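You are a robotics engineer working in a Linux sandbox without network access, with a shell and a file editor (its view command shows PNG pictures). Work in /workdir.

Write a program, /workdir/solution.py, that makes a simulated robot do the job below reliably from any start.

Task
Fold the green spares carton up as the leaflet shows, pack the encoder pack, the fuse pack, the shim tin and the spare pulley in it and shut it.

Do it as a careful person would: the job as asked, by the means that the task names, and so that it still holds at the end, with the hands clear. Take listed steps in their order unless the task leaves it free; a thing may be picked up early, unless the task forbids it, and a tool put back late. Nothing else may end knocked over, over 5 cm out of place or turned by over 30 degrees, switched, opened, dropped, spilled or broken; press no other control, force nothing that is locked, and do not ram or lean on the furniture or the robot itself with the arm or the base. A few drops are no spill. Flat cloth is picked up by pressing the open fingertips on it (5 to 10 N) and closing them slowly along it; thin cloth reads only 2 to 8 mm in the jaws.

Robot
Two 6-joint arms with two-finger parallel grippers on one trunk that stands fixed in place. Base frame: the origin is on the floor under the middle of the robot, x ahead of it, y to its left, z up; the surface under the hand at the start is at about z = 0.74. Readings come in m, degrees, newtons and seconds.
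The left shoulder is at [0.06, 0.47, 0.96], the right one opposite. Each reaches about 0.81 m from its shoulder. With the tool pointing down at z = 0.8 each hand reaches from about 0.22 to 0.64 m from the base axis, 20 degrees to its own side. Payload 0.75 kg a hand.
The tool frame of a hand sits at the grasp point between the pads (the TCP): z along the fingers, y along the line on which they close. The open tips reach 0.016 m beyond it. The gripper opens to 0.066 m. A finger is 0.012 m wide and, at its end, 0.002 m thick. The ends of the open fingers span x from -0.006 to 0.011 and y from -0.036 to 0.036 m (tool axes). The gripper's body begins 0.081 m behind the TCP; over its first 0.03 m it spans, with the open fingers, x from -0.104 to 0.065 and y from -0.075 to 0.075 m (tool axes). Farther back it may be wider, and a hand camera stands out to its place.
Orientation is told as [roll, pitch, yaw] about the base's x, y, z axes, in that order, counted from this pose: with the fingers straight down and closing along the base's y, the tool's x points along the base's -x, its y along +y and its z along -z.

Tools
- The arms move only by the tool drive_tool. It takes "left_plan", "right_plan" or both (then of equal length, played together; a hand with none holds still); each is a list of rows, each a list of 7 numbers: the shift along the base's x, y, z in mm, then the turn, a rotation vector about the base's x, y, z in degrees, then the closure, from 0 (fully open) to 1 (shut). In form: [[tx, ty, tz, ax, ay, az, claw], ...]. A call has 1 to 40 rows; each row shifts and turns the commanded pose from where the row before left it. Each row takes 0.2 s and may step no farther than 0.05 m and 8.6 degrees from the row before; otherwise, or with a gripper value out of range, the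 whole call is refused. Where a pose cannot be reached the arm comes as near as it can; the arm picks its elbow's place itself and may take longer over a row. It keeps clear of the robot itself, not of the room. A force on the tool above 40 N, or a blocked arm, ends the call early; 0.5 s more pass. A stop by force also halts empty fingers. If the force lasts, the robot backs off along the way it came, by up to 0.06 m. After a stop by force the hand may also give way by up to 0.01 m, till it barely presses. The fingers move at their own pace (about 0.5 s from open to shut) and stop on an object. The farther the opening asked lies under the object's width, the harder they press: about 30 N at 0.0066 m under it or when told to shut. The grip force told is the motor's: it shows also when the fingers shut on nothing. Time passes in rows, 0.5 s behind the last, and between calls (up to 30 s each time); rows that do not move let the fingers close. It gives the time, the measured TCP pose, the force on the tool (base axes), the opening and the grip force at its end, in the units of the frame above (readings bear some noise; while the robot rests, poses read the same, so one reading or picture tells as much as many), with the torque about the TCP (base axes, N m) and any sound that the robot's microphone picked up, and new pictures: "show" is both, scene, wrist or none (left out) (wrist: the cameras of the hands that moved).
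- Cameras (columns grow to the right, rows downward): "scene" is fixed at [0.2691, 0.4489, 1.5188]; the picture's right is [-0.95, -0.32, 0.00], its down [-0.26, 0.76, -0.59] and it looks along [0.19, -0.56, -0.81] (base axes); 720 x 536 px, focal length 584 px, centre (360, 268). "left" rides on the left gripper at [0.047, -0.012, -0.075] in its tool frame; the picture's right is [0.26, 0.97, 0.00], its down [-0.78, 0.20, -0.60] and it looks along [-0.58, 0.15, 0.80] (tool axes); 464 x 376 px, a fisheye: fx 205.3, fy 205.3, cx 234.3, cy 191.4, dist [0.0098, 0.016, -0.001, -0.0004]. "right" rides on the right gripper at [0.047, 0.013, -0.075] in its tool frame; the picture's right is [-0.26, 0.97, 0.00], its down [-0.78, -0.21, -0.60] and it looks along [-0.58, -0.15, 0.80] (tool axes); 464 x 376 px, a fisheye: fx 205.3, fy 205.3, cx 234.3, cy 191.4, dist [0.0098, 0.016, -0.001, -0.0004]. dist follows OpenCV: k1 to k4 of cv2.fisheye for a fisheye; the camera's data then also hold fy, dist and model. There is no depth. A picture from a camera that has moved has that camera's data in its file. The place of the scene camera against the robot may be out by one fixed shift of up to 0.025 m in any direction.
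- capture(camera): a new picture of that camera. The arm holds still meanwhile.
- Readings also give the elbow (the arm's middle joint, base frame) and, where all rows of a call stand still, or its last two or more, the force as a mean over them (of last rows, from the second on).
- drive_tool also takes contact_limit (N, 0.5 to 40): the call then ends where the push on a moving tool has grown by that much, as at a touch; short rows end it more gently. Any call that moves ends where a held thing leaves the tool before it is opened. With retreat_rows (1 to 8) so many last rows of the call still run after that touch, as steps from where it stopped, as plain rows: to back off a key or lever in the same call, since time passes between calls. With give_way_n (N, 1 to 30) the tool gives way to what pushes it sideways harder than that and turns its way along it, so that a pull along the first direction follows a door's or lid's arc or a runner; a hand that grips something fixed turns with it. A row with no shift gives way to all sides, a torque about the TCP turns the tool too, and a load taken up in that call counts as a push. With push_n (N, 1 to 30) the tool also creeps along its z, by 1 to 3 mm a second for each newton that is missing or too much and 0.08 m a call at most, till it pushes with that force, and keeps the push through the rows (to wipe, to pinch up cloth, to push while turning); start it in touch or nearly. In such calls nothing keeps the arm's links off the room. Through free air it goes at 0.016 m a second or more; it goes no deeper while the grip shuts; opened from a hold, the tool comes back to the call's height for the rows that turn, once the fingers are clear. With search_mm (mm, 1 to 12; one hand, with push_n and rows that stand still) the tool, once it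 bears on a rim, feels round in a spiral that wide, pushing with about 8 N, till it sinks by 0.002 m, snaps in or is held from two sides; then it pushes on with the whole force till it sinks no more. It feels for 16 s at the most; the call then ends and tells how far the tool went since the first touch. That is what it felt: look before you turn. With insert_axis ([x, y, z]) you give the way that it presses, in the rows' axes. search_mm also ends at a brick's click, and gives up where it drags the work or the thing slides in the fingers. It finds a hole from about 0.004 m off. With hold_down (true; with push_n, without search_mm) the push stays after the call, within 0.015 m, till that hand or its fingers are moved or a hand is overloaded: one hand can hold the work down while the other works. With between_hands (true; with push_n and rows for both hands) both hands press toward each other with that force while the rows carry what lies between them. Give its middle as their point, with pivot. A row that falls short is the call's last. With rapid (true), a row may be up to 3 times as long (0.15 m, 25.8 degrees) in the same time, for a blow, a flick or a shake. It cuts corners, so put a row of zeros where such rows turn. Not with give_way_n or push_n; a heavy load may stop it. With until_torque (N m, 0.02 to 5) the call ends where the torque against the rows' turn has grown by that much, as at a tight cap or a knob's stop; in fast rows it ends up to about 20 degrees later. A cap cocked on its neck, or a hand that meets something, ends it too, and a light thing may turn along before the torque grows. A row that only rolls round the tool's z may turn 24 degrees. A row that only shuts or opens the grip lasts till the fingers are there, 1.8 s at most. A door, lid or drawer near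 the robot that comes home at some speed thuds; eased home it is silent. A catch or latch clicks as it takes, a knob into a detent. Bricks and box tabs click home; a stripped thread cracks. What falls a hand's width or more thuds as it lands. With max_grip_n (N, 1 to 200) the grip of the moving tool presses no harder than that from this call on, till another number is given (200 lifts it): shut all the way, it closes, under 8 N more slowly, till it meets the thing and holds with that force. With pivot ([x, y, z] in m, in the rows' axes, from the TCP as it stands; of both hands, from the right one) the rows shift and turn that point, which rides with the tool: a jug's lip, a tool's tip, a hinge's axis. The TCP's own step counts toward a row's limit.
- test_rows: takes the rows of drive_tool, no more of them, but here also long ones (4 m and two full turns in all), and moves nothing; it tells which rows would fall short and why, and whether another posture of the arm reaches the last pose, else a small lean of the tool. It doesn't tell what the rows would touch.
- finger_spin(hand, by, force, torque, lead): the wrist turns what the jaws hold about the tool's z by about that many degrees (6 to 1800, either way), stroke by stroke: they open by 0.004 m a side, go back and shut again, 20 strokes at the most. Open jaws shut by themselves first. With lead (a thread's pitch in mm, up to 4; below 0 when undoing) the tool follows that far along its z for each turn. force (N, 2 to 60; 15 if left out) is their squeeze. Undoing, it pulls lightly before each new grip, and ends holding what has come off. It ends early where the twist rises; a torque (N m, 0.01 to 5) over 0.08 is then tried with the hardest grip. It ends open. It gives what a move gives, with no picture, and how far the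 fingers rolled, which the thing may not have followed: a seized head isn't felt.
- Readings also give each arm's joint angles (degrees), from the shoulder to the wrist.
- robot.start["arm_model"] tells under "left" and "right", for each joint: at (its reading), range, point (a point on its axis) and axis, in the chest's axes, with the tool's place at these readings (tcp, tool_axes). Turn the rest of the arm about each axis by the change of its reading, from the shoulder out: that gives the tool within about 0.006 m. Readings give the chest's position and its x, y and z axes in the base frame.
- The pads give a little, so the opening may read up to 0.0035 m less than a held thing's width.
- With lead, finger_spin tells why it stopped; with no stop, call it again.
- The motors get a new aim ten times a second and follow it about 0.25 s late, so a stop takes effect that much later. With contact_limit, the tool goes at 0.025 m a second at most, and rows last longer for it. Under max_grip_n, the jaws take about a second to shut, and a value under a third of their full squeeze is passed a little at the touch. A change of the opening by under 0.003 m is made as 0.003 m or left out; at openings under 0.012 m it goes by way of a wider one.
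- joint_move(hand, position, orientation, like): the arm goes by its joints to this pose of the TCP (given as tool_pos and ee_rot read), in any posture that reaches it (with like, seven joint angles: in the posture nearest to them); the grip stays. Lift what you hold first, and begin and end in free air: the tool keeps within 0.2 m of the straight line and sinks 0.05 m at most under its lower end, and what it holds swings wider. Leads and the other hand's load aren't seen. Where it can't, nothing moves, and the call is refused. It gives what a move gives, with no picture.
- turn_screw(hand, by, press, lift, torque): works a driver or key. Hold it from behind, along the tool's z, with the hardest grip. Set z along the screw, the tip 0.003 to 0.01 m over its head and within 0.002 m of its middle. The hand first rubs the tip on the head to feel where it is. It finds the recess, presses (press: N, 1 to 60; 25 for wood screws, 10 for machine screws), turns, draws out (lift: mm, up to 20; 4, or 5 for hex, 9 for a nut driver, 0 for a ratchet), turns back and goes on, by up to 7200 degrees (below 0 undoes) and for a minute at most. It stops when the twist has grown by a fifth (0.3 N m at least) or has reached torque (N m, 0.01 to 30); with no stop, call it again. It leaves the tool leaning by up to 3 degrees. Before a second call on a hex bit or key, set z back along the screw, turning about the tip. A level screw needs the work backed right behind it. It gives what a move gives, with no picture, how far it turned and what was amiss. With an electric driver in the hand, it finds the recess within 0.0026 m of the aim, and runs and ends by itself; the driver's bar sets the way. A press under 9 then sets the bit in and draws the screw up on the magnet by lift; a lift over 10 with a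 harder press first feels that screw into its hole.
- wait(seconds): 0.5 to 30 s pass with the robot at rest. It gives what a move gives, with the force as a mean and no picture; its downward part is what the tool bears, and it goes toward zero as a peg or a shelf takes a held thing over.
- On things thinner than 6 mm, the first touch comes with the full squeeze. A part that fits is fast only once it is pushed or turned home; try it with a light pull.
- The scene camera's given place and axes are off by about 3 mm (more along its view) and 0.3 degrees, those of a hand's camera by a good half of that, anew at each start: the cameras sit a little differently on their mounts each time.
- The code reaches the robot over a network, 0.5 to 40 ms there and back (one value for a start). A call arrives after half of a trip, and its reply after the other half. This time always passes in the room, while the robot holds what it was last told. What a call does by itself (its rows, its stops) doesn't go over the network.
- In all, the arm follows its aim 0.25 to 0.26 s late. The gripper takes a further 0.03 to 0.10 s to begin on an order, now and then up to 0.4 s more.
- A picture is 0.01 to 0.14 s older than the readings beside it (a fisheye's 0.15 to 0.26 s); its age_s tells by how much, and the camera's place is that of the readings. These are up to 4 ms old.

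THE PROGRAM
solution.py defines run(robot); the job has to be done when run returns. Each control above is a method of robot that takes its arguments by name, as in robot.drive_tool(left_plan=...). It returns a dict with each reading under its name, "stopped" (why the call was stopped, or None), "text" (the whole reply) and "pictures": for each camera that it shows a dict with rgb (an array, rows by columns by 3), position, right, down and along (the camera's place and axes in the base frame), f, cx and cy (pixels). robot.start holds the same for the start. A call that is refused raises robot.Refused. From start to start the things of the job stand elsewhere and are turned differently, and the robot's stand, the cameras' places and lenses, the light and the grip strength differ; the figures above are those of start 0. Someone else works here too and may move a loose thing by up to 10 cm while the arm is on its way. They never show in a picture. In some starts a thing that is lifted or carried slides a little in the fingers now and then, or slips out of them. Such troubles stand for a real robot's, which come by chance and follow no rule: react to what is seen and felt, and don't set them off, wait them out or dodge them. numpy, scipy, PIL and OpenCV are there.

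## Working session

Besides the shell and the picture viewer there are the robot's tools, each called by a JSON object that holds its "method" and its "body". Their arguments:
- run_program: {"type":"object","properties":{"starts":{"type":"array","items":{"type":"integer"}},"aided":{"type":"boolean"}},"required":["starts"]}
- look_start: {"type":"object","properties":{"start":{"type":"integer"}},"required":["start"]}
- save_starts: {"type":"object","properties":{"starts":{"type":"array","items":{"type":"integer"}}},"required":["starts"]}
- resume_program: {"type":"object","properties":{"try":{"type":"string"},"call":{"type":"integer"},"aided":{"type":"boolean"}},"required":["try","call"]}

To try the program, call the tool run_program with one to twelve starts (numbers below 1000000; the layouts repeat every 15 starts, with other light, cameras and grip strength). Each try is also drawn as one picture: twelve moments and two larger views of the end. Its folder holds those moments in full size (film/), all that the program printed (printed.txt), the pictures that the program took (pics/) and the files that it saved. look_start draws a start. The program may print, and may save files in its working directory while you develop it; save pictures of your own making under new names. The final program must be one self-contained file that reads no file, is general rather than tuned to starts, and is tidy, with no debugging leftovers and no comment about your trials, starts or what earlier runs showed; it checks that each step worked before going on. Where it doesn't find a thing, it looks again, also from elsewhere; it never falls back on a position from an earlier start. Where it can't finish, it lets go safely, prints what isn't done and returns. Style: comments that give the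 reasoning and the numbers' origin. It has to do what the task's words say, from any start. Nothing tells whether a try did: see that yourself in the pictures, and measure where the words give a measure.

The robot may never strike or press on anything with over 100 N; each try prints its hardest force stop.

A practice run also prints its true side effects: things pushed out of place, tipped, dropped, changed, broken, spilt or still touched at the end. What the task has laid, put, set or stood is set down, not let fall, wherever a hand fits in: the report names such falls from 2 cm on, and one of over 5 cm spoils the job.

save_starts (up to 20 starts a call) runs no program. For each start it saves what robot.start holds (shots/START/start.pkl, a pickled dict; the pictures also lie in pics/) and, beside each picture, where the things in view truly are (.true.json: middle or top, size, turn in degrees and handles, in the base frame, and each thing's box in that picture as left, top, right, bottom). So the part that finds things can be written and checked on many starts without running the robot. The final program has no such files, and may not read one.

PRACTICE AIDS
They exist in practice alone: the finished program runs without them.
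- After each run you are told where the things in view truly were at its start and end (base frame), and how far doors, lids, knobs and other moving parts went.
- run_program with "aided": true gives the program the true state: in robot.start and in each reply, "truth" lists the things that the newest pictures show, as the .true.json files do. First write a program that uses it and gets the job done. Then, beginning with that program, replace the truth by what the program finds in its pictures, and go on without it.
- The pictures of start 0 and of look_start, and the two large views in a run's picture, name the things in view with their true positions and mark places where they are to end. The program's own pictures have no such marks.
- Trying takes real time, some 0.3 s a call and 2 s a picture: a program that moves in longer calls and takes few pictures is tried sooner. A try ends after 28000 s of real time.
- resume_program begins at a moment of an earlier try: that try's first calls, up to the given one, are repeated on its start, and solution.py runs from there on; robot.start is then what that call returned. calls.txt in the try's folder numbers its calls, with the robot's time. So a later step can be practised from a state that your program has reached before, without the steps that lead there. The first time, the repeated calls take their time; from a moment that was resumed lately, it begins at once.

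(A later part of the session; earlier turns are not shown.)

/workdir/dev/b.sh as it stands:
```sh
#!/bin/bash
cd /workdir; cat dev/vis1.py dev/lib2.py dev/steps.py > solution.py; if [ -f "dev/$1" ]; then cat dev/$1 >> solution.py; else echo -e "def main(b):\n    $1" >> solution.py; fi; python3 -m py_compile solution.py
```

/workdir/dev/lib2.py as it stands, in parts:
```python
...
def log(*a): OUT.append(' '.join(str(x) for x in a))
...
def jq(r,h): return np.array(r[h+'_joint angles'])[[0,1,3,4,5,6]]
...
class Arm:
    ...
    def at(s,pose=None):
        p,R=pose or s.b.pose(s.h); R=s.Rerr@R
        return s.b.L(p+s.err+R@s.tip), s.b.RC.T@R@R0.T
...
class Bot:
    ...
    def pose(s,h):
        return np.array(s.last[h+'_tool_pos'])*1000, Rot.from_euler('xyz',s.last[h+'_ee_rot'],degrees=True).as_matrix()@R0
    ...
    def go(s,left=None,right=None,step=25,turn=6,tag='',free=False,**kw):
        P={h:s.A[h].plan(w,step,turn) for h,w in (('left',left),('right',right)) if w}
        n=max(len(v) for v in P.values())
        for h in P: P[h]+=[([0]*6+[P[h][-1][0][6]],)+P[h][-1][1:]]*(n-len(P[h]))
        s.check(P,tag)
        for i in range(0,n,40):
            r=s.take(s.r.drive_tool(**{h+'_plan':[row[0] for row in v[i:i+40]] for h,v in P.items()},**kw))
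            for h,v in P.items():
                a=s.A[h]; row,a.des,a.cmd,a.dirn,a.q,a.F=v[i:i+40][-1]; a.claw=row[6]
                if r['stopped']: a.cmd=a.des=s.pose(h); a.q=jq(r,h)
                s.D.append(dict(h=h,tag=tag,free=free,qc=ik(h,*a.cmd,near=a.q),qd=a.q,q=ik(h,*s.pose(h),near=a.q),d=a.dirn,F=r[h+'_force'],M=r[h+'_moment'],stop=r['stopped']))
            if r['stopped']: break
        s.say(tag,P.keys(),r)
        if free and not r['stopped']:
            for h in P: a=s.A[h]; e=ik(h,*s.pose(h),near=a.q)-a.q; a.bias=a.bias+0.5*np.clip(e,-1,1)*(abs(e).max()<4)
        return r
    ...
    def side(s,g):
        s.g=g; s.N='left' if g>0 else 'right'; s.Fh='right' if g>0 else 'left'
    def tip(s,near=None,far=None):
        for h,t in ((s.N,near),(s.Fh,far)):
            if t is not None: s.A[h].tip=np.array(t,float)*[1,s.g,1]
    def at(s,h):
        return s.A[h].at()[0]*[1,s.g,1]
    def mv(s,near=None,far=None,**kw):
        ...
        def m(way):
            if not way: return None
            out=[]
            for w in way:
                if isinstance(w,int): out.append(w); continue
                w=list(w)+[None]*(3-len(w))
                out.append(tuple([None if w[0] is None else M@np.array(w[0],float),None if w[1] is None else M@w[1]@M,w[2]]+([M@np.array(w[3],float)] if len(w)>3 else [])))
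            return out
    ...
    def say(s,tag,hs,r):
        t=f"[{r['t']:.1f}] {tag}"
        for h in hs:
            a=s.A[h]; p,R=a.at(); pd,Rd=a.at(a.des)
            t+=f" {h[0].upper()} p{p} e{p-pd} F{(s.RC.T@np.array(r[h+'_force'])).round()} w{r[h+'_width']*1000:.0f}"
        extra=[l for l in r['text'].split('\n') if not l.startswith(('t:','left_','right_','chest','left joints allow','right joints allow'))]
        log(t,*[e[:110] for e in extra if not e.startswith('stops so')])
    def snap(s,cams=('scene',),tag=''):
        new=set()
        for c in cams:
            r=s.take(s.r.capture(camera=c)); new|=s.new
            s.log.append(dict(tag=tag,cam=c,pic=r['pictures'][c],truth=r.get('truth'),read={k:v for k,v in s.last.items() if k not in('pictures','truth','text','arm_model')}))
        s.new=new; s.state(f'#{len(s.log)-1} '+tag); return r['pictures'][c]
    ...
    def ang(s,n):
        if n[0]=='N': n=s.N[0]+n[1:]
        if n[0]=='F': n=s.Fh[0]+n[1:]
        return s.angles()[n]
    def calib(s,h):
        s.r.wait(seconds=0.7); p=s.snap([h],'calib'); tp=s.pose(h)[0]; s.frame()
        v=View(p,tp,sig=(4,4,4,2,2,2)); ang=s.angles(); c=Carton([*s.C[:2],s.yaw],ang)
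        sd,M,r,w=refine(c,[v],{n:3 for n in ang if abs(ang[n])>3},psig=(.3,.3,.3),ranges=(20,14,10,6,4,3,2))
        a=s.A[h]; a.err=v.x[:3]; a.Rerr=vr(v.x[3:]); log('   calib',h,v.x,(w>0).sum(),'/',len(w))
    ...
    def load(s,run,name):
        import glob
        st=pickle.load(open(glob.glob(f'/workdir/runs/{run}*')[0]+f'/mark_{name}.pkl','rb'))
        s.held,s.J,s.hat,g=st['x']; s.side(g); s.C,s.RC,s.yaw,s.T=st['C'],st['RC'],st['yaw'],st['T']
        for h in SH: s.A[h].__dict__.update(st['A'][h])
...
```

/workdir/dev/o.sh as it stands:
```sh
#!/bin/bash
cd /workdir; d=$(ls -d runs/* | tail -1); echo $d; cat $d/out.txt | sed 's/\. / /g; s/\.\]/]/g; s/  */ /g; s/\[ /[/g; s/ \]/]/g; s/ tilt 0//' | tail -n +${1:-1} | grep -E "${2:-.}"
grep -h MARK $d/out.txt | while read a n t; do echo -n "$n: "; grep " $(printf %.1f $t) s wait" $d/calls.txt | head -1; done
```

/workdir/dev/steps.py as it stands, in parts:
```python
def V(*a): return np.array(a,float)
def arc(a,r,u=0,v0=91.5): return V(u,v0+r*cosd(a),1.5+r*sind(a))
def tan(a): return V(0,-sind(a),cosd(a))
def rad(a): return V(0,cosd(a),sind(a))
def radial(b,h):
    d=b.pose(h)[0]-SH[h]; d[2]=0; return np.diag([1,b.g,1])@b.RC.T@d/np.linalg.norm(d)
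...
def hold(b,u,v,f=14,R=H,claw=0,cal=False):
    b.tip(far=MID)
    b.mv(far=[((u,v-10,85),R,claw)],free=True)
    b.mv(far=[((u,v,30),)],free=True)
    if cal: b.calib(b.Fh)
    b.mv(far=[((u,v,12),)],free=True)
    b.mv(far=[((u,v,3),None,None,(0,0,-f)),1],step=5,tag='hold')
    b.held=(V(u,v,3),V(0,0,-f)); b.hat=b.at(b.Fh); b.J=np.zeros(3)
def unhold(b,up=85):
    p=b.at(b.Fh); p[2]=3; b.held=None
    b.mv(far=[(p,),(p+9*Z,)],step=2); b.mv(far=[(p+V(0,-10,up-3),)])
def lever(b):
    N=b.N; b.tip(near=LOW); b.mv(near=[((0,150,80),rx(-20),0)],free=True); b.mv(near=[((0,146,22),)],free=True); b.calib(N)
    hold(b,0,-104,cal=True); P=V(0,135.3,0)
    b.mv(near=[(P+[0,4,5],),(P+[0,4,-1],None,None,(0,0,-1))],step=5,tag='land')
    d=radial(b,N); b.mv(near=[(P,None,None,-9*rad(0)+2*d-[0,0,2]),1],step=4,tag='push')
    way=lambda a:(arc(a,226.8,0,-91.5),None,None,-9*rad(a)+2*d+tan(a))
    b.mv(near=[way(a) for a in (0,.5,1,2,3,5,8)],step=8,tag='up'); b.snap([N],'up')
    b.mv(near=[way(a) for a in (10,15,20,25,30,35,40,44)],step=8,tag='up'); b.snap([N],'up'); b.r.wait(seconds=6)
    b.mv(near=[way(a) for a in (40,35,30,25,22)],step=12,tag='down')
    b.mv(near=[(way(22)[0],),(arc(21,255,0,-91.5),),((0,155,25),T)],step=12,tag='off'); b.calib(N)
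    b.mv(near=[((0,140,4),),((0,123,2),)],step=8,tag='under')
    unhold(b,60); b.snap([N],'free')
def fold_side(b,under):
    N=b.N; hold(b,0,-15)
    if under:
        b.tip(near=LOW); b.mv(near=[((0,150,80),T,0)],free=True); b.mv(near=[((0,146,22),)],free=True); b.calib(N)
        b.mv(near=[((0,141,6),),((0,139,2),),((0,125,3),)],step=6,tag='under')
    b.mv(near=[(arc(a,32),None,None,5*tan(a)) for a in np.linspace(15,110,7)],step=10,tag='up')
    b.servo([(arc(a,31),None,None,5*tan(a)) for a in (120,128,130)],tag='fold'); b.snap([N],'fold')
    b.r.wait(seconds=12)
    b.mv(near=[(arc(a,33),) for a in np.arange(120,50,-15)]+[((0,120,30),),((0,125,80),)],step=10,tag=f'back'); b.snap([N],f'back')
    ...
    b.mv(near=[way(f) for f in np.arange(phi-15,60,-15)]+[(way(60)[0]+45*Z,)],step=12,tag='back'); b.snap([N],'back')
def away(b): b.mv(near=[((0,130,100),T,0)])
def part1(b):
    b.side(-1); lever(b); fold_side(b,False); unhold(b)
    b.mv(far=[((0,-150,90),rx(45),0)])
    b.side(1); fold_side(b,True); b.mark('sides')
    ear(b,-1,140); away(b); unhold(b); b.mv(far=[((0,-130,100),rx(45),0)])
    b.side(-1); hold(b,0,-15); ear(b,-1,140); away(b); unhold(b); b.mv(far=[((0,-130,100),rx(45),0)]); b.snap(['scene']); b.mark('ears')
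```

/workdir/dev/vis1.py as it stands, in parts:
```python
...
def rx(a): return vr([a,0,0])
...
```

```bash
cd /workdir && dev/o.sh 1 '>>|calib|stop|\] [a-z]|MARK|!!'
```

```text
runs/020_start13
[2.4] R p[-5.5 -153.5 78.5] e[-5.5 -3.5 -1.5] F[1 1 2] w66
[3.5] R p[-3.7 -149.6 19.9] e[-3.7 -3.6 -2.1] F[0 1 3] w66
 >> #0 calib c [0 0 1] 0 
 calib right [-3.3 -2.1 -1.8 -1.4 2.6 -0.8] 235 / 279
[8.6] L p[-2.2 116.8 82.8] e[-2.2 2.8 -2.2] F[2 -1 3] w66
[9.8] L p[-1.2 108.1 28] e[-1.2 4.1 -2] F[-5 4 3] w66
 >> #1 calib c [0 0 1] 0 
 calib left [-3 -0.3 -4.8 1.6 -0.5 -1.8] 156 / 160
[11.9] L p[-1.5 107.1 9] e[-1.5 3.1 -3] F[-6 4 4] w66
[13.2] hold L p[-1.8 108.3 2.7] e[-1.8 4.3 -0.3] F[-7 7 23] w66
[15.0] land R p[-1.7 -140.6 1.7] e[-1.7 -1.3 2.7] F[-8 -8 12] w66
[16.4] push R p[-2.3 -133.4 1.7] e[-2.3 1.9 1.7] F[-9 -20 7] w66
[18.5] up R p[-2 -131.2 29] e[-2 1.9 -4.1] F[-1 -10 -6] w66
 >> #2 up c [0 1 12] 0 tilt 6 ls=6 fw=1 rs=2 bw=2
[23.4] up R p[-15.5 -55.9 152.7] e[-15.5 15.8 -6.4] F[-6 -8 -0] w66
 >> #3 up c [1 0 2] 0 llw=1
[32.3] down R p[-16.2 -96.4 89.5] e[-16.2 22.4 3] F[1 0 2] w66
[35.5] off R p[-1 -155.4 25.7] e[-1 -0.4 0.7] F[0 1 3] w66
 >> #4 calib c [1 0 2] 0 llw=1
 calib right [-3.1 5.5 2.5 1.3 2.6 0.7] 277 / 320
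[38.8] under R p[4.3 -133.1 3.5] e[4.3 -10.1 1.5] F[-11 -14 13] w66
[40.9] L p[-0.6 113.1 8.1] e[-0.2 4.2 -3.9] F[6 -6 -7] w66
[41.9] L p[-1 120.5 56.9] e[-0.6 1.7 -3.1] F[7 -6 -4] w66
 >> #5 free c [3 9 2] 0 
[43.2] L p[-2.6 26.7 81.6] e[-2.6 1.7 -3.4] F[-7 7 1] w66
[44.4] L p[0.8 17.5 27.7] e[0.8 2.5 -2.3] F[-6 7 3] w66
[45.1] L p[1.1 17 11.2] e[1.1 2 -0.8] F[-6 6 4] w66
[46.5] hold L p[0.8 16.3 3.4] e[0.8 1.3 0.4] F[1 3 22] w66
[48.4] up R p[-10.2 -71.2 31.1] e[-10.2 9.4 -0.5] F[-5 -4 3] w66
[49.2] fold0 I[0 0 0] L p[0.8 16.3 3.5] e[0.8 1.3 0.5] F[-5 10 22] w66 R p[-9.9 -67.7 27] e[-9.9 8.3 -1.3] F[-5 -4 4] w66
[49.9] fold1 I[0 2 2] L p[0.8 16.2 3.5] e[0.8 1.2 0.5] F[-3 7 23] w66 R p[-5.6 -68.7 24.5] e[-5.6 3.7 -1.4] F[-5 -4 2] w66
[50.7] fold2 I[1 3 2] L p[0.8 16.3 3.5] e[0.8 1.3 0.5] F[0 3 21] w66 R p[-2.1 -70.2 24.6] e[-2.1 1.4 -0.7] F[-6 -4 3] w66
 >> #6 fold c [3 9 1] 0 
[66.5] back R p[-2.8 -124.7 77.4] e[-2.8 0.3 -2.6] F[4 4 -5] w66
 >> #7 back c [3 9 1] 1 
[68.7] L p[0.2 17.3 7.3] e[-0.6 1.2 -4.7] F[8 -7 -7] w66
[69.8] L p[0.6 26.4 79.9] e[-0.2 0.3 -5.1] F[6 -6 -5] w66
[73.6] L p[5.4 149.6 92.8] e[5.4 -0.4 2.8] F[8 -4 -4] w66
[77.4] R p[-0.8 -27.3 82.8] e[-0.8 -2.3 -2.2] F[-6 -6 3] w66
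[78.5] R p[-0.2 -18.4 27.7] e[-0.2 -3.4 -2.3] F[-4 -5 3] w66
[79.3] R p[0.4 -17.3 12] e[0.4 -2.3 0] F[-6 -8 7] w66
[80.6] hold R p[1.3 -15.8 11] e[1.3 -0.8 8] F[-8 -11 31] w66
[81.6] L p[4.2 148.3 81.3] e[4.2 -1.7 1.3] F[-1 0 -5] w66
[82.7] L p[4.1 144.6 25.7] e[4.1 -1.4 3.7] F[-5 4 5] w66
 >> #8 calib c [4 11 1] 0 
 calib left [-4.2 -2.9 -3.6 1 0.2 -1.6] 240 / 269
[86.2] under L p[4.4 122.6 5.6] e[4.4 -2.4 2.6] F[-6 4 4] w66
[88.2] up L p[-6.6 68.3 34.1] e[-6.6 -12.3 2.5] F[-6 5 2] w66
[88.9] fold0 I[0 0 0] L p[-5.9 65.5 28.9] e[-5.9 -10.5 0.6] F[-5 5 4] w66 R p[1.8 -18.7 11.1] e[1.8 -3.7 8.1] F[-10 -16 30] w66
[89.8] fold1 I[-2 5 3] L p[-3.1 67.5 25.7] e[-3.1 -4.9 -0.2] F[-7 5 4] w66 R p[2.3 -17.7 11] e[2.3 -2.7 8] F[-12 -15 31] w66
[90.6] fold2 I[-3 8 5] L p[-1.2 69.5 24.1] e[-1.2 -2 -1.1] F[-6 4 4] w66 R p[2.5 -17.5 11] e[2.5 -2.5 8] F[-7 -9 30] w66
 >> #9 fold c [6 8 1] 0 
[106.5] back L p[2 122.2 79.5] e[2 -2.8 -0.5] F[2 -2 -4] w66
 >> #10 back c [6 9 1] 0 
MARK sides 107.5
[109.4] L p[-90.3 130 30.6] e[-0.1 -3.3 2.6] F[-1 0 2] w0
[110.5] L p[-88.9 128.2 16.8] e[0 0 0] F[1 -0 0] w0 stopped in row 2 (left hand): the force on the tool passed its limit at 49 N (the readings are from after the 
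 >> #11 calib c [7 9 2] 0 
 calib left [0 0 -2.4 1 -0.5 -1.4] 142 / 172
[114.2] sweep L p[-51.2 133.6 33.1] e[3.7 0.4 -2.3] F[-6 4 3] w0
[114.9] ear0 I[0 0 0] L p[-37.4 133.8 25.2] e[2.4 0.6 -4.2] F[-7 5 2] w0 R p[-9.7 -6.9 13.7] e[-9.7 8.1 10.7] F[-7 -5 2] w66
[115.8] ear1 I[-3 3 6] L p[-37.3 133.9 25.1] e[2.5 0.7 -4.3] F[-3 2 -0] w0 R p[4.9 -18.7 12.7] e[4.9 -3.7 9.7] F[-6 -5 3] w66
 >> #12 ear c [1 0 2] 0 
[129.2] back L p[-84 130.7 67] e[-0.2 -2.5 -1.8] F[2 -3 -4] w0
 >> #13 back c [1 0 1] 0 
[130.9] L p[3.2 127.2 98.6] e[3.2 -2.8 -1.4] F[-7 3 2] w66
[133.3] R p[12 -6.8 38.7] e[6.7 11.3 26.7] F[6 7 -5] w66
[134.4] R p[7.7 -16.6 107.7] e[2.4 11.5 22.7] F[2 1 -5] w66
[138.2] R p[7.8 -115.1 133.3] e[7.8 14.9 33.3] F[7 5 -4] w66
[142.0] L p[-1 22.6 81.2] e[-1 -2.4 -3.8] F[-8 8 1] w66
[143.2] L p[0.2 15.2 27.9] e[0.2 0.2 -2.1] F[-6 6 3] w66
[143.9] L p[2 13 12.7] e[2 -2 0.7] F[-3 3 3] w66
[145.2] hold L p[0.7 13.7 5.9] e[0.7 -1.3 2.9] F[-4 5 22] w66
[146.8] R p[-85.8 -117.8 63.2] e[4.4 15.5 35.2] F[-4 -4 1] w0
[147.7] R p[-83.3 -117.6 24.8] e[6.9 15.7 36.8] F[-1 -1 3] w0
 >> #14 calib c [1 0 1] 0 
 calib right [-0.1 -3.1 -2.1 -1.7 2.3 -0.1] 129 / 153
[151.6] sweep R p[-45.6 -122.2 69.5] e[9.3 11.1 34.2] F[-7 -5 2] w0
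[152.4] ear0 I[0 0 0] L p[-0.3 13.6 5.9] e[-0.3 -1.4 2.9] F[-5 6 23] w66 R p[-31.9 -123.1 62.2] e[7.9 10.2 32.8] F[-6 -5 2] w0
[153.5] ear1 I[3 -4 -11] L p[-0.4 13.5 6] e[-0.4 -1.5 3] F[2 4 22] w66 R p[-33.4 -124.1 55.1] e[6.3 9.2 25.7] F[-4 -3 2] w0
 >> #15 ear c [0 0 1] 0 
[166.8] back R p[-78.1 -118.2 102] e[5.7 15.1 33.2] F[-0 0 -5] w0
 >> #16 back c [0 0 1] 0 
[168.4] R p[8.9 -117.3 134.7] e[8.9 12.7 34.7] F[-6 -3 2] w66
[170.6] L p[-1 13.2 7.2] e[-0.7 0.1 -4.8] F[7 -7 -7] w66
[171.7] L p[-1.4 23.2 80.4] e[-1.1 0.1 -4.6] F[7 -6 -5] w66
[175.5] L p[2.2 129.1 101.1] e[2.2 -0.9 1.1] F[6 -4 -5] w66
 >> #17 c [0 -1 2] 0 llw=1
MARK ears 176.5
sides: 58 107.5 s wait
ears: 94 176.5 s wait
```

```bash
cd /workdir && python3 - <<'E'
import pickle,cv2,numpy as np,glob
out=[]
for run,idx in (('020',[2]),('018',[2,3])):
    L=pickle.load(open(glob.glob(f'runs/{run}*')[0]+'/log.pkl','rb'))
    print([(i,e['tag'],e['cam']) for i,e in enumerate(L)])
    for i in idx:
        im=L[i]['pic']['rgb']; out.append(cv2.resize((255*(im/255.)**.55).astype('u1'),None,fx=1,fy=1))
cv2.imwrite('/tmp/m.png',np.hstack(out)[:,:,::-1])
E
```

```text
[(0, 'calib', 'right'), (1, 'calib', 'left'), (2, 'up', 'right'), (3, 'up', 'right'), (4, 'calib', 'right'), (5, 'free', 'right'), (6, 'fold', 'right'), (7, 'back', 'right'), (8, 'calib', 'left'), (9, 'fold', 'left'), (10, 'back', 'left'), (11, 'calib', 'left'), (12, 'ear', 'left'), (13, 'back', 'left'), (14, 'calib', 'right'), (15, 'ear', 'right'), (16, 'back', 'right'), (17, '', 'scene')]
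[(0, 'calib', 'right'), (1, 'calib', 'left'), (2, 'up', 'right'), (3, 'up', 'right'), (4, 'up', 'right'), (5, 'up', 'scene'), (6, 'off', 'right'), (7, 'free', 'right'), (8, 'calib', 'left'), (9, 'calib', 'right'), (10, 'up', 'left'), (11, 'up', 'left'), (12, 'up', 'left'), (13, 'up', 'scene'), (14, 'off', 'left'), (15, 'free', 'left'), (16, 'calib', 'left'), (17, 'up', 'left'), (18, 'fold', 'left'), (19, 'held [1]', 'left'), (20, 'back', 'left'), (21, 'fold', 'left'), (22, 'held [4]', 'left'), (23, 'back', 'left'), (24, 'fold', 'left'), (25, 'held [15]', 'left'), (26, 'back', 'left'), (27, 'fold', 'left'), (28, 'held [30, 10]', 'left'), (29, 'back', 'left'), (30, 'fold', 'left'), (31, 'held [30, 30]', 'left'), (32, 'back', 'left'), (33, 'calib', 'right'), (34, 'up', 'right'), (35, 'fold', 'right'), (36, 'held [30, 30]', 'right'), (37, 'back', 'right'), (38, '', 'scene')]
```

View /tmp/m.png

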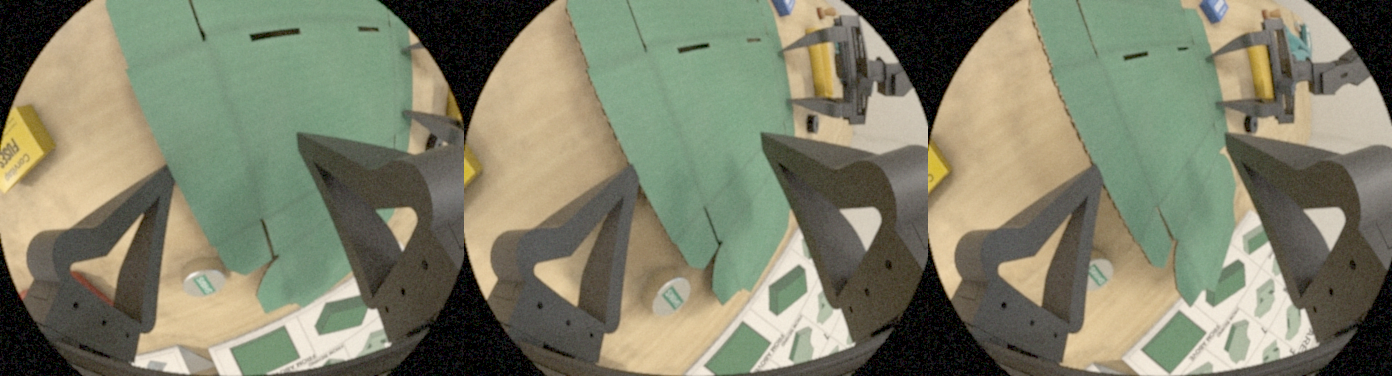

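```bash
cd /workdir && python3 - <<'E'
s=open('dev/lib2.py').read()
s=s.replace("""            if r['stopped']: break
        s.say""","""            if r['stopped']:
                for h,a in s.A.items(): a.cmd=a.des=s.pose(h); a.q=jq(r,h); a.F=np.zeros(3)
                break
        s.say""")
open('dev/lib2.py','w').write(s)
E
cat > dev/e10.py <<'E'
def main(b):
    b.side(-1); N=b.N; b.tip(near=LOW); b.mv(near=[((0,150,80),rx(-20),0)],free=True)
    hold(b,0,-104,cal=True); P=V(0,135.3,0)
    for tilt in (5,20,35,45):
        b.mv(near=[((0,150,50),rx(-tilt),0)],free=True); b.mv(near=[((0,146,22),)],free=True); b.calib(N)
        for f in (4,7,10,4,7):
            b.mv(near=[((0,146,15),)],free=True)
            b.mv(near=[(P+[0,4,5],),(P+[0,4,-1],None,None,(0,0,-1))],step=5); out=f'RES tilt {tilt} f {f} land {b.at(N)-P}'
            d=radial(b,N); b.mv(near=[(P,None,None,-f*rad(0)+0.2*f*d-[0,0,2]),1],step=4); out+=f' push {b.at(N)-P}'
            way=lambda a:(arc(a,226.8,0,-91.5),None,None,-f*rad(a)+0.2*f*d+tan(a))
            for A in ((0,.5,1,2,3,5,8),(8,)*10,(10,12,13),(13,)*15):
                r=b.mv(near=[way(a) for a in A],step=8); p=b.at(N)-[0,-91.5,1.5]; out+=f' | {np.hypot(p[1],p[2])-226.8:.1f} {np.degrees(np.arctan2(p[2],p[1])):.1f} {r[N+"_force"][1]:.0f}'
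            b.mv(near=[way(10),(way(10)[0],),(arc(10,240,0,-91.5),)],step=12); log(out)
E
dev/b.sh e10.py
```

```text
(no output)
```

{"method": "run_program", "body": {"starts": [13], "aided": true}}

```text
start 13: the program ran to its end; ended at 317 s after 183 calls; force stops 0; side effects: kit box left side is still touched; picture: runs/021_start13/film.png
truly, at the start (base frame, m): green spares carton middle [0.401, -0.005, 0.741], turned -90.0 degrees; encoder pack middle [0.282, 0.165, 0.749], turned -58.0 degrees; green spares carton inside top [0.403, -0.005, 0.743], turned -90.0 degrees; fuse pack middle [0.343, -0.231, 0.749], turned -85.0 degrees; shim tin middle [0.512, -0.162, 0.749], turned 178.0 degrees; spare pulley middle [0.508, 0.212, 0.748], turned -80.0 degrees; green spares carton left front ear middle [0.315, 0.108, 0.741], turned to -0.0 degrees (shut 90.0, open 0.0); green spares carton left side middle [0.4, 0.109, 0.741], turned to 0.0 degrees (shut 90.0, open 0.0); green spares carton front wall middle [0.318, -0.005, 0.741], turned to -0.0 degrees (shut 90.0, open 0.0); green spares carton wall top middle [0.293, -0.005, 0.741], turned to -0.0 degrees (shut 90.0, open 0.0); green spares carton inner wall middle [0.269, -0.005, 0.741], turned to 0.0 degrees (shut 90.0, open 0.0); green spares carton left back ear middle [0.483, 0.109, 0.741], turned to 0.0 degrees (shut 90.0, open 0.0); green spares carton right front ear middle [0.316, -0.118, 0.741], turned to -0.0 degrees (shut 90.0, open 0.0); green spares carton right side middle [0.402, -0.118, 0.741], turned to 0.0 degrees (shut 90.0, open 0.0); yellow tray middle [0.405, 0.32, 0.752], turned -180.0 degrees; green spares carton back wall middle [0.484, -0.004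, 0.741], turned to -0.0 degrees (shut 90.0, open 0.0)
truly, at the end (base frame, m): green spares carton middle [0.409, -0.005, 0.742], turned -88.0 degrees; encoder pack middle [0.282, 0.165, 0.749], turned -58.0 degrees; green spares carton inside top [0.41, -0.005, 0.743], turned -88.0 degrees; fuse pack middle [0.343, -0.231, 0.749], turned -85.0 degrees; shim tin middle [0.512, -0.162, 0.749], turned 178.0 degrees; spare pulley middle [0.508, 0.212, 0.748], turned -80.0 degrees; green spares carton left side middle [0.405, 0.108, 0.741], turned to -0.0 degrees (shut 90.0, open 0.0); green spares carton right side middle [0.412, -0.118, 0.742], turned to 1.1 degrees (shut 90.0, open 0.0); green spares carton left back ear middle [0.488, 0.11, 0.742], turned to 0.3 degrees (shut 90.0, open 0.0); green spares carton left front ear middle [0.32, 0.105, 0.742], turned to 0.3 degrees (shut 90.0, open 0.0); green spares carton right back ear middle [0.495, -0.115, 0.742], turned to 0.3 degrees (shut 90.0, open 0.0); green spares carton right front ear middle [0.327, -0.121, 0.742], turned to 0.0 degrees (shut 90.0, open 0.0); green spares carton front wall middle [0.325, -0.008, 0.742], turned to 0.8 degrees (shut 90.0, open 0.0); green spares carton back wall middle [0.492, -0.003, 0.741], turned to -0.0 degrees (shut 90.0, open 0.0); green spares carton wall top middle [0.3, -0.009, 0.742], turned to -0.2 degrees (shut 90.0, open 0.0); green spares carton left lid wing middle [0.569, 0.103, 0.742], turned to 1.4 degrees (shut 90.0, open 0.0)
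truly, parts that move: green spares carton left front ear turns from 90 (shut) to 0 (open) degrees: -0 at the start, -0 to 0.3 on the way, 0.3 at the end; green spares carton left side turns from 90 (shut) to 0 (open) degrees: 0 at the start, 0 to 12.4 on the way, -0 at the end; green spares carton front wall turns from 90 (shut) to 0 (open) degrees: -0 at the start, -0 to 1.9 on the way, 0.8 at the end; green spares carton wall top turns from 90 (shut) to 0 (open) degrees: -0 at the start, -0.2 to -0 on the way, -0.2 at the end; green spares carton inner wall turns from 90 (shut) to 0 (open) degrees: 0 at the start, -0.1 to 0 on the way, -0.1 at the end; green spares carton left back ear turns from 90 (shut) to 0 (open) degrees: 0 at the start, 0 to 0.3 on the way, 0.3 at the end; green spares carton right front ear turns from 90 (shut) to 0 (open) degrees: -0 at the start, -0.1 to 0.2 on the way, 0 at the end; green spares carton right side turns from 90 (shut) to 0 (open) degrees: 0 at the start, 0 to 5.3 on the way, 1.1 at the end
```

```bash
cd /workdir && dev/o.sh 1 '>>|stop|RES|!!'
```

```text
runs/021_start13
 >> #0 calib c [0 0 1] 0 
 >> #1 calib c [0 0 2] 0 
RES tilt 5 f 4 land [-0.2 5 1.7] push [0 1.4 1.6] | -1.9 7.2 -2 | -1.8 7.5 -2 | -1.9 12.1 -3 | -1.7 12.5 -3
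RES tilt 5 f 7 land [-0.1 4.1 1.9] push [-0.7 -2.2 1.9] | -1.9 7.2 -6 | -2.0 7.4 -7 | -1.9 12.0 -8 | -2.0 12.5 -7
RES tilt 5 f 10 land [-0 3.7 1.8] push [0.2 -2.1 2] | -2.0 6.8 -11 | -2.3 7.1 -10 | -2.2 12.1 -12 | -2.3 12.5 -11
RES tilt 5 f 4 land [0.5 4 1.8] push [0.9 -1.4 1.9] | -1.4 7.4 -4 | -1.6 7.7 -4 | -1.5 12.2 -3 | -1.5 12.7 -4
RES tilt 5 f 7 land [0.9 4.5 1.6] push [0.2 -1.6 1.7] | -1.6 7.0 -7 | -1.7 7.4 -7 | -1.5 12.6 -11 | -1.7 13.1 -8
 >> #2 calib c [2 0 2] 1 fw=1 rs=1 llw=1
RES tilt 20 f 4 land [-0.2 3.9 2] push [0.4 -1.4 2.2] | -2.0 7.5 -3 | -2.0 7.7 -3 | -2.1 12.6 -4 | -2.3 13.1 -4
RES tilt 20 f 7 land [0.8 3.8 1.9] push [0.7 -1.7 2] | -2.2 7.4 -8 | -2.4 7.7 -8 | -2.5 12.4 -7 | -2.3 12.8 -8
RES tilt 20 f 10 land [1 3.7 1.9] push [0.5 -2.2 2.1] | -3.0 7.7 -10 | -2.9 7.9 -12 | -3.2 12.6 -11 | -3.5 13.1 -10
RES tilt 20 f 4 land [1.2 3.6 1.9] push [2 -0.5 1.9] | -2.3 7.4 -2 | -2.4 7.6 -4 | -2.6 12.3 -4 | -2.6 12.6 -2
RES tilt 20 f 7 land [0.7 3.5 2] push [1.1 -1.8 2.2] | -2.3 7.5 -7 | -2.5 7.8 -8 | -2.7 12.4 -7 | -2.6 12.7 -9
 >> #3 calib c [3 -0.1 2] 0 fw=1 rs=1 llw=1
RES tilt 35 f 4 land [0.2 2.6 1.6] push [1.3 -1.2 1.8] | -12.1 8.9 0 | -12.2 9.2 1 | -10.8 14.0 -0 | -11.3 14.4 0
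RES tilt 35 f 7 land [0.2 3.5 1.6] push [0.7 -1.2 2] | -2.4 8.0 -7 | -2.7 8.4 -9 | -2.9 13.3 -7 | -3.0 13.6 -8
RES tilt 35 f 10 land [1.4 3.1 1.7] push [2.7 -1.9 1.6] | -2.8 8.3 -10 | -3.1 8.5 -11 | -26.0 15.9 2 | -25.1 16.3 1
RES tilt 35 f 4 land [1.9 2.7 1.8] push [2.3 -1 2] | -11.9 9.0 1 | -12.4 9.3 1 | -9.7 13.9 1 | -10.2 14.5 0
RES tilt 35 f 7 land [1.1 3 1.5] push [1.9 -1.6 2] | -2.5 8.1 -7 | -2.7 8.3 -8 | -3.1 13.1 -7 | -3.2 13.4 -7
 >> #4 calib c [1 -0 2] 1 fw=1 rs=1 llw=1
RES tilt 45 f 4 land [0.4 3.7 1.4] push [1.8 -0.2 1.6] | -9.8 8.5 2 | -9.8 8.7 3 | -9.7 14.0 1 | -10.0 14.5 0
RES tilt 45 f 7 land [0.5 3.4 1.3] push [2.3 -1.1 1.5] | -18.2 9.1 3 | -18.1 9.2 2 | -16.3 14.8 0 | -16.6 15.2 0
RES tilt 45 f 10 land [1.9 2.7 1.3] push [2.8 -1.8 1.7] | -2.6 8.0 -8 | -25.3 9.9 1 | -23.9 15.8 0 | -24.0 16.2 1
RES tilt 45 f 4 land [2.5 2.9 1.4] push [3.6 -0.5 1.7] | -10.7 8.7 2 | -10.8 8.8 2 | -11.0 14.1 0 | -11.0 14.5 0
RES tilt 45 f 7 land [2.1 3 1.3] push [2.2 -1.7 1.7] | -15.5 9.4 3 | -19.0 9.7 4 | -17.4 15.1 1 | -17.7 15.5 1
```

```bash
cd /workdir
python3 - <<'E'
s=open('dev/steps.py').read()
a=s.index('def lever(b):'); e=s.index('def fold_side')
s=s[:a]+'''def lever(b):
    N=b.N; b.tip(near=LOW); b.mv(near=[((0,150,80),rx(-5),0)],free=True); b.mv(near=[((0,146,22),)],free=True); b.calib(N)
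    hold(b,0,-104,cal=True); P=V(0,135.3,0)
    b.mv(near=[(P+[0,4,5],),(P+[0,4,-1],None,None,(0,0,-1))],step=5,tag='land')
    d=radial(b,N); b.mv(near=[(P,None,None,-6*rad(0)+1.2*d-[0,0,2]),1],step=4,tag='push')
    way=lambda a:(arc(a,226.8,0,-91.5),None,None,-6*rad(a)+1.2*d+tan(a))
    b.mv(near=[way(a) for a in (0,.5,1,2,3,5,8,12,16,20,24,28)],step=8,tag='up'); b.r.wait(seconds=4)
    b.mv(near=[way(a) for a in (24,20,16,12)],step=12,tag='down')
    b.mv(near=[(way(12)[0],),(arc(12,245,0,-91.5),),((0,155,25),T)],step=12,tag='off'); b.calib(N)
    b.mv(near=[((0,140,4),),((0,123,2),)],step=8,tag='under')
    way=lambda a:(arc(a,214,0,-91.5),None,None,tan(a))
    b.mv(near=[way(a) for a in (10,20,30,36,42)],step=15,tag='up'); b.snap([N],'up'); b.r.wait(seconds=5)
    b.mv(near=[way(a) for a in (30,20,10)]+[((0,123,2),)],step=15,tag='down')
    unhold(b,60); b.snap([N],'free')
'''+s[e:]
s=s.replace("def away(b)","def chk(b,n,lo):\n    if b.ang(n)<lo: raise RuntimeError(n)\ndef away(b)")
s=s.replace("fold_side(b,False); unhold(b)","fold_side(b,False); chk(b,'rs',60); unhold(b)")
open('dev/steps.py','w').write(s)
E
dev/b.sh 'part1(b)'
```

```text
(no output)
```

{"method": "run_program", "body": {"starts": [13], "aided": true}}

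```text
start 13: the program crashed; ended at 72 s after 38 calls; force stops 0; side effects: kit box is still touched; picture: runs/022_start13/film.png
truly, at the start (base frame, m): green spares carton middle [0.401, -0.005, 0.741], turned -90.0 degrees; encoder pack middle [0.282, 0.165, 0.749], turned -58.0 degrees; green spares carton inside top [0.403, -0.005, 0.743], turned -90.0 degrees; fuse pack middle [0.343, -0.231, 0.749], turned -85.0 degrees; shim tin middle [0.512, -0.162, 0.749], turned 178.0 degrees; spare pulley middle [0.508, 0.212, 0.748], turned -80.0 degrees; green spares carton left front ear middle [0.315, 0.108, 0.741], turned to -0.0 degrees (shut 90.0, open 0.0); green spares carton left side middle [0.4, 0.109, 0.741], turned to 0.0 degrees (shut 90.0, open 0.0); green spares carton front wall middle [0.318, -0.005, 0.741], turned to -0.0 degrees (shut 90.0, open 0.0); green spares carton wall top middle [0.293, -0.005, 0.741], turned to -0.0 degrees (shut 90.0, open 0.0); green spares carton inner wall middle [0.269, -0.005, 0.741], turned to 0.0 degrees (shut 90.0, open 0.0); green spares carton left back ear middle [0.483, 0.109, 0.741], turned to 0.0 degrees (shut 90.0, open 0.0); green spares carton right front ear middle [0.316, -0.118, 0.741], turned to -0.0 degrees (shut 90.0, open 0.0); green spares carton right side middle [0.402, -0.118, 0.741], turned to 0.0 degrees (shut 90.0, open 0.0); yellow tray middle [0.405, 0.32, 0.752], turned -180.0 degrees; green spares carton back wall middle [0.484, -0.004, 0.741], turned to -0.0 degrees (shut 90.0, open 0.0)
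truly, at the end (base frame, m): green spares carton middle [0.401, -0.004, 0.741], turned -90.0 degrees; encoder pack middle [0.282, 0.165, 0.749], turned -58.0 degrees; green spares carton inside top [0.403, -0.004, 0.743], turned -90.0 degrees; fuse pack middle [0.343, -0.231, 0.749], turned -85.0 degrees; shim tin middle [0.512, -0.162, 0.749], turned 178.0 degrees; spare pulley middle [0.508, 0.212, 0.748], turned -80.0 degrees; green spares carton front wall middle [0.318, -0.004, 0.742], turned to 1.0 degrees (shut 90.0, open 0.0); green spares carton back wall middle [0.484, -0.004, 0.741], turned to -0.0 degrees (shut 90.0, open 0.0); green spares carton left side middle [0.401, 0.109, 0.745], turned to 8.4 degrees (shut 90.0, open 0.0); green spares carton wall top middle [0.293, -0.004, 0.742], turned to -0.0 degrees (shut 90.0, open 0.0); green spares carton left back ear middle [0.483, 0.109, 0.745], turned to 0.2 degrees (shut 90.0, open 0.0); green spares carton left front ear middle [0.315, 0.108, 0.745], turned to 0.3 degrees (shut 90.0, open 0.0); green spares carton right side middle [0.401, -0.117, 0.742], turned to 1.0 degrees (shut 90.0, open 0.0); green spares carton inner wall middle [0.268, -0.004, 0.743], turned to -0.0 degrees (shut 90.0, open 0.0); green spares carton right back ear middle [0.484, -0.117, 0.742], turned to 0.0 degrees (shut 90.0, open 0.0); green spares carton right front ear middle [0.316, -0.117, 0.742], turned to 0.0 degrees (shut 90.0, open 0.0)
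truly, parts that move: green spares carton left front ear turns from 90 (shut) to 0 (open) degrees: -0 at the start, -0 to 0.3 on the way, 0.3 at the end; green spares carton left side turns from 90 (shut) to 0 (open) degrees: 0 at the start, 0 to 26.9 on the way, 8.4 at the end; green spares carton front wall turns from 90 (shut) to 0 (open) degrees: -0 at the start, -0 to 3.7 on the way, 1 at the end; green spares carton wall top turns from 90 (shut) to 0 (open) degrees: -0 at the start, -0 to -0 on the way, -0 at the end; green spares carton inner wall turns from 90 (shut) to 0 (open) degrees: 0 at the start, 0 to 0 on the way, -0 at the end; green spares carton left back ear turns from 90 (shut) to 0 (open) degrees: 0 at the start, 0 to 0.2 on the way, 0.2 at the end; green spares carton right front ear turns from 90 (shut) to 0 (open) degrees: -0 at the start, -0 to -0 on the way, 0 at the end; green spares carton right side turns from 90 (shut) to 0 (open) degrees: 0 at the start, 0 to 5.9 on the way, 1 at the end
Traceback (most recent call last):
  File "solution.py", line 334, in run
    try: main(b)
         ~~~~^^^
  File "solution.py", line 410, in main
    part1(b)
    ~~~~~^^^
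  File "solution.py", line 404, in part1
    b.side(-1); lever(b); fold_side(b,False); chk(b,'rs',60); unhold(b)
                                              ~~~^^^^^^^^^^^
  File "solution.py", line 401, in chk
    if b.ang(n)<lo: raise RuntimeError(n)
                    ^^^^^^^^^^^^^^^^^^^^^
RuntimeError: rs
```

```bash
cd /workdir && dev/o.sh 1 '>>|stop|\] [a-z]|MARK|!!'
```

```text
runs/022_start13
[2.4] R p[-5.6 -153.3 78.9] e[-5.6 -3.3 -1.1] F[1 1 2] w66
[3.5] R p[-3.1 -149.8 20.5] e[-3.1 -3.8 -1.5] F[0 1 3] w66
 >> #0 calib c [0 0 1] 0 
[8.6] L p[-1.9 116.5 82.2] e[-1.9 2.5 -2.8] F[2 -2 3] w66
[9.8] L p[-2 108.9 27.1] e[-2 4.9 -2.9] F[-5 4 3] w66
 >> #1 calib c [0 0 1] 0 
[11.8] L p[-1.1 107.3 9.8] e[-1.1 3.3 -2.2] F[-5 4 4] w66
[13.1] hold L p[-1.5 107.6 2.3] e[-1.5 3.6 -0.7] F[-4 5 22] w66
[15.1] land R p[-1.3 -141.2 1.4] e[-1.3 -1.9 2.4] F[-7 -9 12] w66
[16.2] push R p[-1.8 -133.9 1.4] e[-1.8 1.4 1.4] F[-7 -15 7] w66
[20.4] up R p[-2.4 -107.9 106] e[-2.4 0.9 -2] F[-3 -10 -1] w66
[27.1] down R p[-1.4 -128.6 49.2] e[-1.4 1.8 0.5] F[1 -7 6] w66
[29.9] off R p[-1.7 -156.1 24.9] e[-1.7 -1.1 -0.1] F[1 1 2] w66
 >> #2 calib c [1 0 9] 0 tilt 5 ls=4 fw=1 rs=1 llw=2
[32.6] under R p[6.2 -135 -0.9] e[6.2 -12 -2.9] F[-6 -10 4] w66
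[35.8] up R p[-0.7 -64.7 143.1] e[-0.7 2.9 -1.6] F[0 2 -5] w66
 >> #3 up c [0 0 10] 0 tilt 6 ls=6 fw=1 rs=1 bw=1 llw=2
[44.2] down R p[-1.5 -123.3 1.4] e[-1.5 -0.3 -0.6] F[2 1 3] w66
[46.4] L p[-4 110 7.7] e[-2 2.4 -4.3] F[5 -5 -6] w66
[47.3] L p[-2 119 57.8] e[0 1.5 -2.2] F[7 -6 -4] w66
 >> #4 free c [-1 1 2] 0 ls=8 fw=1 rs=1
[48.7] L p[-2.1 25.8 82.3] e[-2.1 0.8 -2.7] F[-7 7 0] w66
[49.9] L p[0.9 18.3 27.2] e[0.9 3.3 -2.8] F[-6 6 3] w66
[50.6] L p[0.8 16.2 11.7] e[0.8 1.2 -0.3] F[-6 5 3] w66
[51.9] hold L p[-0.9 15.9 3.4] e[-0.9 0.9 0.4] F[-0 3 21] w66
[53.9] up R p[-9 -71.4 31.7] e[-9 9.2 0.1] F[-6 -4 3] w66
[54.8] fold0 I[0 0 0] L p[-0.9 15.8 3.3] e[-0.9 0.8 0.3] F[-1 6 22] w66 R p[-9.2 -68.2 26.8] e[-9.2 7.8 -1.6] F[-5 -4 4] w66
[55.6] fold1 I[0 2 2] L p[-0.9 15.8 3.3] e[-0.9 0.8 0.3] F[-3 6 22] w66 R p[-6.3 -67.9 24.7] e[-6.3 4.5 -1.2] F[-6 -5 2] w66
[56.3] fold2 I[1 4 3] L p[-0.9 15.8 3.3] e[-0.9 0.8 0.3] F[0 4 22] w66 R p[-1.1 -70.7 23.8] e[-1.1 0.9 -1.4] F[-5 -3 3] w66
 >> #5 fold c [-1 1 1] 0 ls=8 fw=1 rs=1
[72.0] back R p[0.1 -125.2 77.9] e[0.1 -0.2 -2.1] F[1 2 -6] w66
 >> #6 back c [-1 1 1] 0 ls=8 fw=1 rs=1
```

```bash
cd /workdir && python3 - <<'E'
s=open('dev/steps.py').read()
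s=s.replace("b.mv(near=[((0,150,80),rx(-5),0)],free=True); b.mv(near=[((0,146,22),)],free=True); b.calib(N)\n    hold(b,0,-104,cal=True)",
"b.mv(near=[((0,150,80),T,0)],free=True); b.mv(near=[((0,146,22),)],free=True); b.calib(N); a=b.A[N]; keep=a.err,a.Rerr\n    b.mv(near=[((0,146,22),rx(-5))],free=True); b.calib(N)\n    hold(b,0,-104,cal=True)")
s=s.replace("step=12,tag='off'); b.calib(N)","step=12,tag='off'); a.err,a.Rerr=keep; b.mv(near=[((0,146,15),)],free=True); b.snap([N],'off')")
s=s.replace("b.mv(near=[((0,140,4),),((0,123,2),)],step=8,tag='under')\n    way","b.mv(near=[((0,140,5),),((0,123,4),)],step=8,tag='under')\n    way")
open('dev/steps.py','w').write(s)
s=open('dev/lib2.py').read()
s=s.replace("        log(t,*[e[:110]","        if tag or r['stopped']: log(t,*[e[:110]")
s=s.replace("    try: main(b)\n    finally","    try: main(b)\n    except RuntimeError as e: log('FAIL',e)\n    finally")
open('dev/lib2.py','w').write(s)
E
dev/b.sh 'part1(b)'
```

```text
(no output)
```

{"method": "run_program", "body": {"starts": [13], "aided": true}}

```text
start 13: the program ran to its end; ended at 98 s after 55 calls; force stops 1, the hardest at 40 N; side effects: kit box is still touched; kit box left side is still touched; picture: runs/023_start13/film.png
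truly, at the start (base frame, m): green spares carton middle [0.401, -0.005, 0.741], turned -90.0 degrees; encoder pack middle [0.282, 0.165, 0.749], turned -58.0 degrees; green spares carton inside top [0.403, -0.005, 0.743], turned -90.0 degrees; fuse pack middle [0.343, -0.231, 0.749], turned -85.0 degrees; shim tin middle [0.512, -0.162, 0.749], turned 178.0 degrees; spare pulley middle [0.508, 0.212, 0.748], turned -80.0 degrees; green spares carton left front ear middle [0.315, 0.108, 0.741], turned to -0.0 degrees (shut 90.0, open 0.0); green spares carton left side middle [0.4, 0.109, 0.741], turned to 0.0 degrees (shut 90.0, open 0.0); green spares carton front wall middle [0.318, -0.005, 0.741], turned to -0.0 degrees (shut 90.0, open 0.0); green spares carton wall top middle [0.293, -0.005, 0.741], turned to -0.0 degrees (shut 90.0, open 0.0); green spares carton inner wall middle [0.269, -0.005, 0.741], turned to 0.0 degrees (shut 90.0, open 0.0); green spares carton left back ear middle [0.483, 0.109, 0.741], turned to 0.0 degrees (shut 90.0, open 0.0); green spares carton right front ear middle [0.316, -0.118, 0.741], turned to -0.0 degrees (shut 90.0, open 0.0); green spares carton right side middle [0.402, -0.118, 0.741], turned to 0.0 degrees (shut 90.0, open 0.0); yellow tray middle [0.405, 0.32, 0.752], turned -180.0 degrees; green spares carton back wall middle [0.484, -0.004, 0.741], turned to -0.0 degrees (shut 90.0, open 0.0)
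truly, at the end (base frame, m): green spares carton middle [0.404, -0.002, 0.741], turned -90.0 degrees; encoder pack middle [0.282, 0.165, 0.749], turned -58.0 degrees; green spares carton inside top [0.406, -0.002, 0.743], turned -90.0 degrees; fuse pack middle [0.343, -0.231, 0.749], turned -85.0 degrees; spare pulley middle [0.508, 0.212, 0.748], turned -80.0 degrees; green spares carton left side middle [0.404, 0.076, 0.758], turned to 130.9 degrees (shut 90.0, open 0.0); green spares carton right side middle [0.405, -0.097, 0.763], turned to 80.4 degrees (shut 90.0, open 0.0); green spares carton back wall middle [0.488, -0.001, 0.741], turned to 0.0 degrees (shut 90.0, open 0.0); green spares carton front wall middle [0.321, -0.002, 0.742], turned to 0.3 degrees (shut 90.0, open 0.0); green spares carton left back ear middle [0.486, 0.076, 0.758], turned to 0.2 degrees (shut 90.0, open 0.0); green spares carton left front ear middle [0.319, 0.075, 0.758], turned to -0.2 degrees (shut 90.0, open 0.0); green spares carton right back ear middle [0.487, -0.097, 0.763], turned to -1.2 degrees (shut 90.0, open 0.0); green spares carton right front ear middle [0.32, -0.098, 0.763], turned to -1.2 degrees (shut 90.0, open 0.0); green spares carton wall top middle [0.296, -0.002, 0.742], turned to -0.0 degrees (shut 90.0, open 0.0); green spares carton inner wall middle [0.272, -0.002, 0.742], turned to -0.0 degrees (shut 90.0, open 0.0); green spares carton lid middle [0.566, -0.001, 0.742], turned to 0.1 degrees (shut 90.0, open 0.0)
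truly, parts that move: green spares carton left front ear turns from 90 (shut) to 0 (open) degrees: -0 at the start, -0.2 to 0.2 on the way, -0.2 at the end; green spares carton left side turns from 90 (shut) to 0 (open) degrees: 0 at the start, 0 to 130.9 on the way, 130.9 at the end; green spares carton front wall turns from 90 (shut) to 0 (open) degrees: -0 at the start, -0 to 3.5 on the way, 0.3 at the end; green spares carton wall top turns from 90 (shut) to 0 (open) degrees: -0 at the start, -0 to -0 on the way, -0 at the end; green spares carton inner wall turns from 90 (shut) to 0 (open) degrees: 0 at the start, 0 to 0 on the way, -0 at the end; green spares carton left back ear turns from 90 (shut) to 0 (open) degrees: 0 at the start, 0 to 0.2 on the way, 0.2 at the end; green spares carton right front ear turns from 90 (shut) to 0 (open) degrees: -0 at the start, -2.7 to -0 on the way, -1.2 at the end; green spares carton right side turns from 90 (shut) to 0 (open) degrees: 0 at the start, 0 to 135.7 on the way, 80.4 at the end
```

```bash
cd /workdir && dev/o.sh 8
```

```text
runs/023_start13
[18.3] land R p[1 -139.2 2.3] e[1 0.1 3.3] F[-4 -7 10] w66
[19.4] push R p[0.7 -133.5 2.3] e[0.7 1.8 2.3] F[-6 -13 8] w66
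[23.6] up R p[0.1 -108.8 103.9] e[0.1 -0 -4.1] F[-1 -8 -2] w66
[30.4] down R p[0.9 -128.1 50.5] e[0.9 2.2 1.9] F[0 -5 5] w66
[33.3] off R p[-1.3 -154.6 24.8] e[-1.3 0.4 -0.2] F[2 -0 3] w66
 >> #3 off c [1 0 8] 0 tilt 4 ls=4 fw=1 rs=1 llw=2
[35.6] under R p[0.2 -122.9 3.9] e[0.2 0.1 -0.1] F[-4 -3 4] w66
[38.8] up R p[0.5 -67.6 141.2] e[0.5 -0 -3.5] F[0 -1 -7] w66
 >> #4 up c [1 21 60] 0 tilt 40 ls=39 fw=3 rs=4 bw=11
[47.4] down R p[-0.1 -121.8 2.1] e[-0.1 1.2 0.1] F[-6 -4 5] w66
 >> #5 free c [0 2 5] 0 tilt 2 ls=15 fw=1 rs=1
[55.1] hold L p[0.2 16 3.3] e[0.2 1 0.3] F[-7 8 21] w66
[57.1] up R p[-0.6 -76.8 31.3] e[-0.6 3.7 -0.2] F[-5 -8 4] w66
[57.8] fold0 I[0 0 0] L p[0.3 15.8 3.4] e[0.3 0.8 0.4] F[-2 6 22] w66 R p[-0.6 -72.8 29.2] e[-0.6 3.2 0.9] F[-3 -6 6] w66
[58.6] fold1 I[-1 2 1] L p[0.3 15.8 3.3] e[0.3 0.8 0.3] F[-5 7 22] w66 R p[-0.7 -69.5 26.9] e[-0.7 2.9 1] F[-3 -6 7] w66
[59.3] fold2 I[-2 3 2] L p[0.3 15.8 3.3] e[0.3 0.8 0.3] F[-5 6 22] w66 R p[-0.7 -69.3 26.3] e[-0.7 2.2 1.1] F[-3 -5 6] w66
 >> #6 fold c [1 1 1] 0 ls=15 fw=1 rfe=-1 rs=134
[75.2] back R p[-2.1 -123.9 77.2] e[-2.1 1.1 -2.8] F[3 3 -6] w66
 >> #7 back c [1 1 1] 0 ls=15 fw=1 rfe=-1 rs=80 rbe=-1
[89.9] hold R p[1.9 -15.6 10.6] e[1.9 -0.6 7.6] F[-3 -8 31] w66
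 >> #8 calib c [3 3 1] 0 ls=15 fw=1 rfe=-1 rs=80 rbe=-1
 calib left [-2.1 -2.1 -3.7 0.8 0.3 -1.7] 210 / 244
[95.3] under L p[4.3 123 4.7] e[4.3 -2 1.7] F[-5 4 3] w66
[97.3] up L p[-0.2 73.6 33.9] e[-0.2 -6.9 2.3] F[-5 7 4] w66
[98.4] fold0 I[0 0 0] L p[-0.2 68.4 30.2] e[0 0 0] F[-1 1 1] w66 R p[-0.6 -17.9 11.1] e[0 0 0] F[-4 -4 6] w66 stopped in row 1 (right hand): the force on the tool passed its limit at 40 N (the readings are from after the
FAIL stopped in row 1 (right hand): the force on the tool passed its limit at 40 N (the readings are from after the stop); the commanded pose is now the measured one
```

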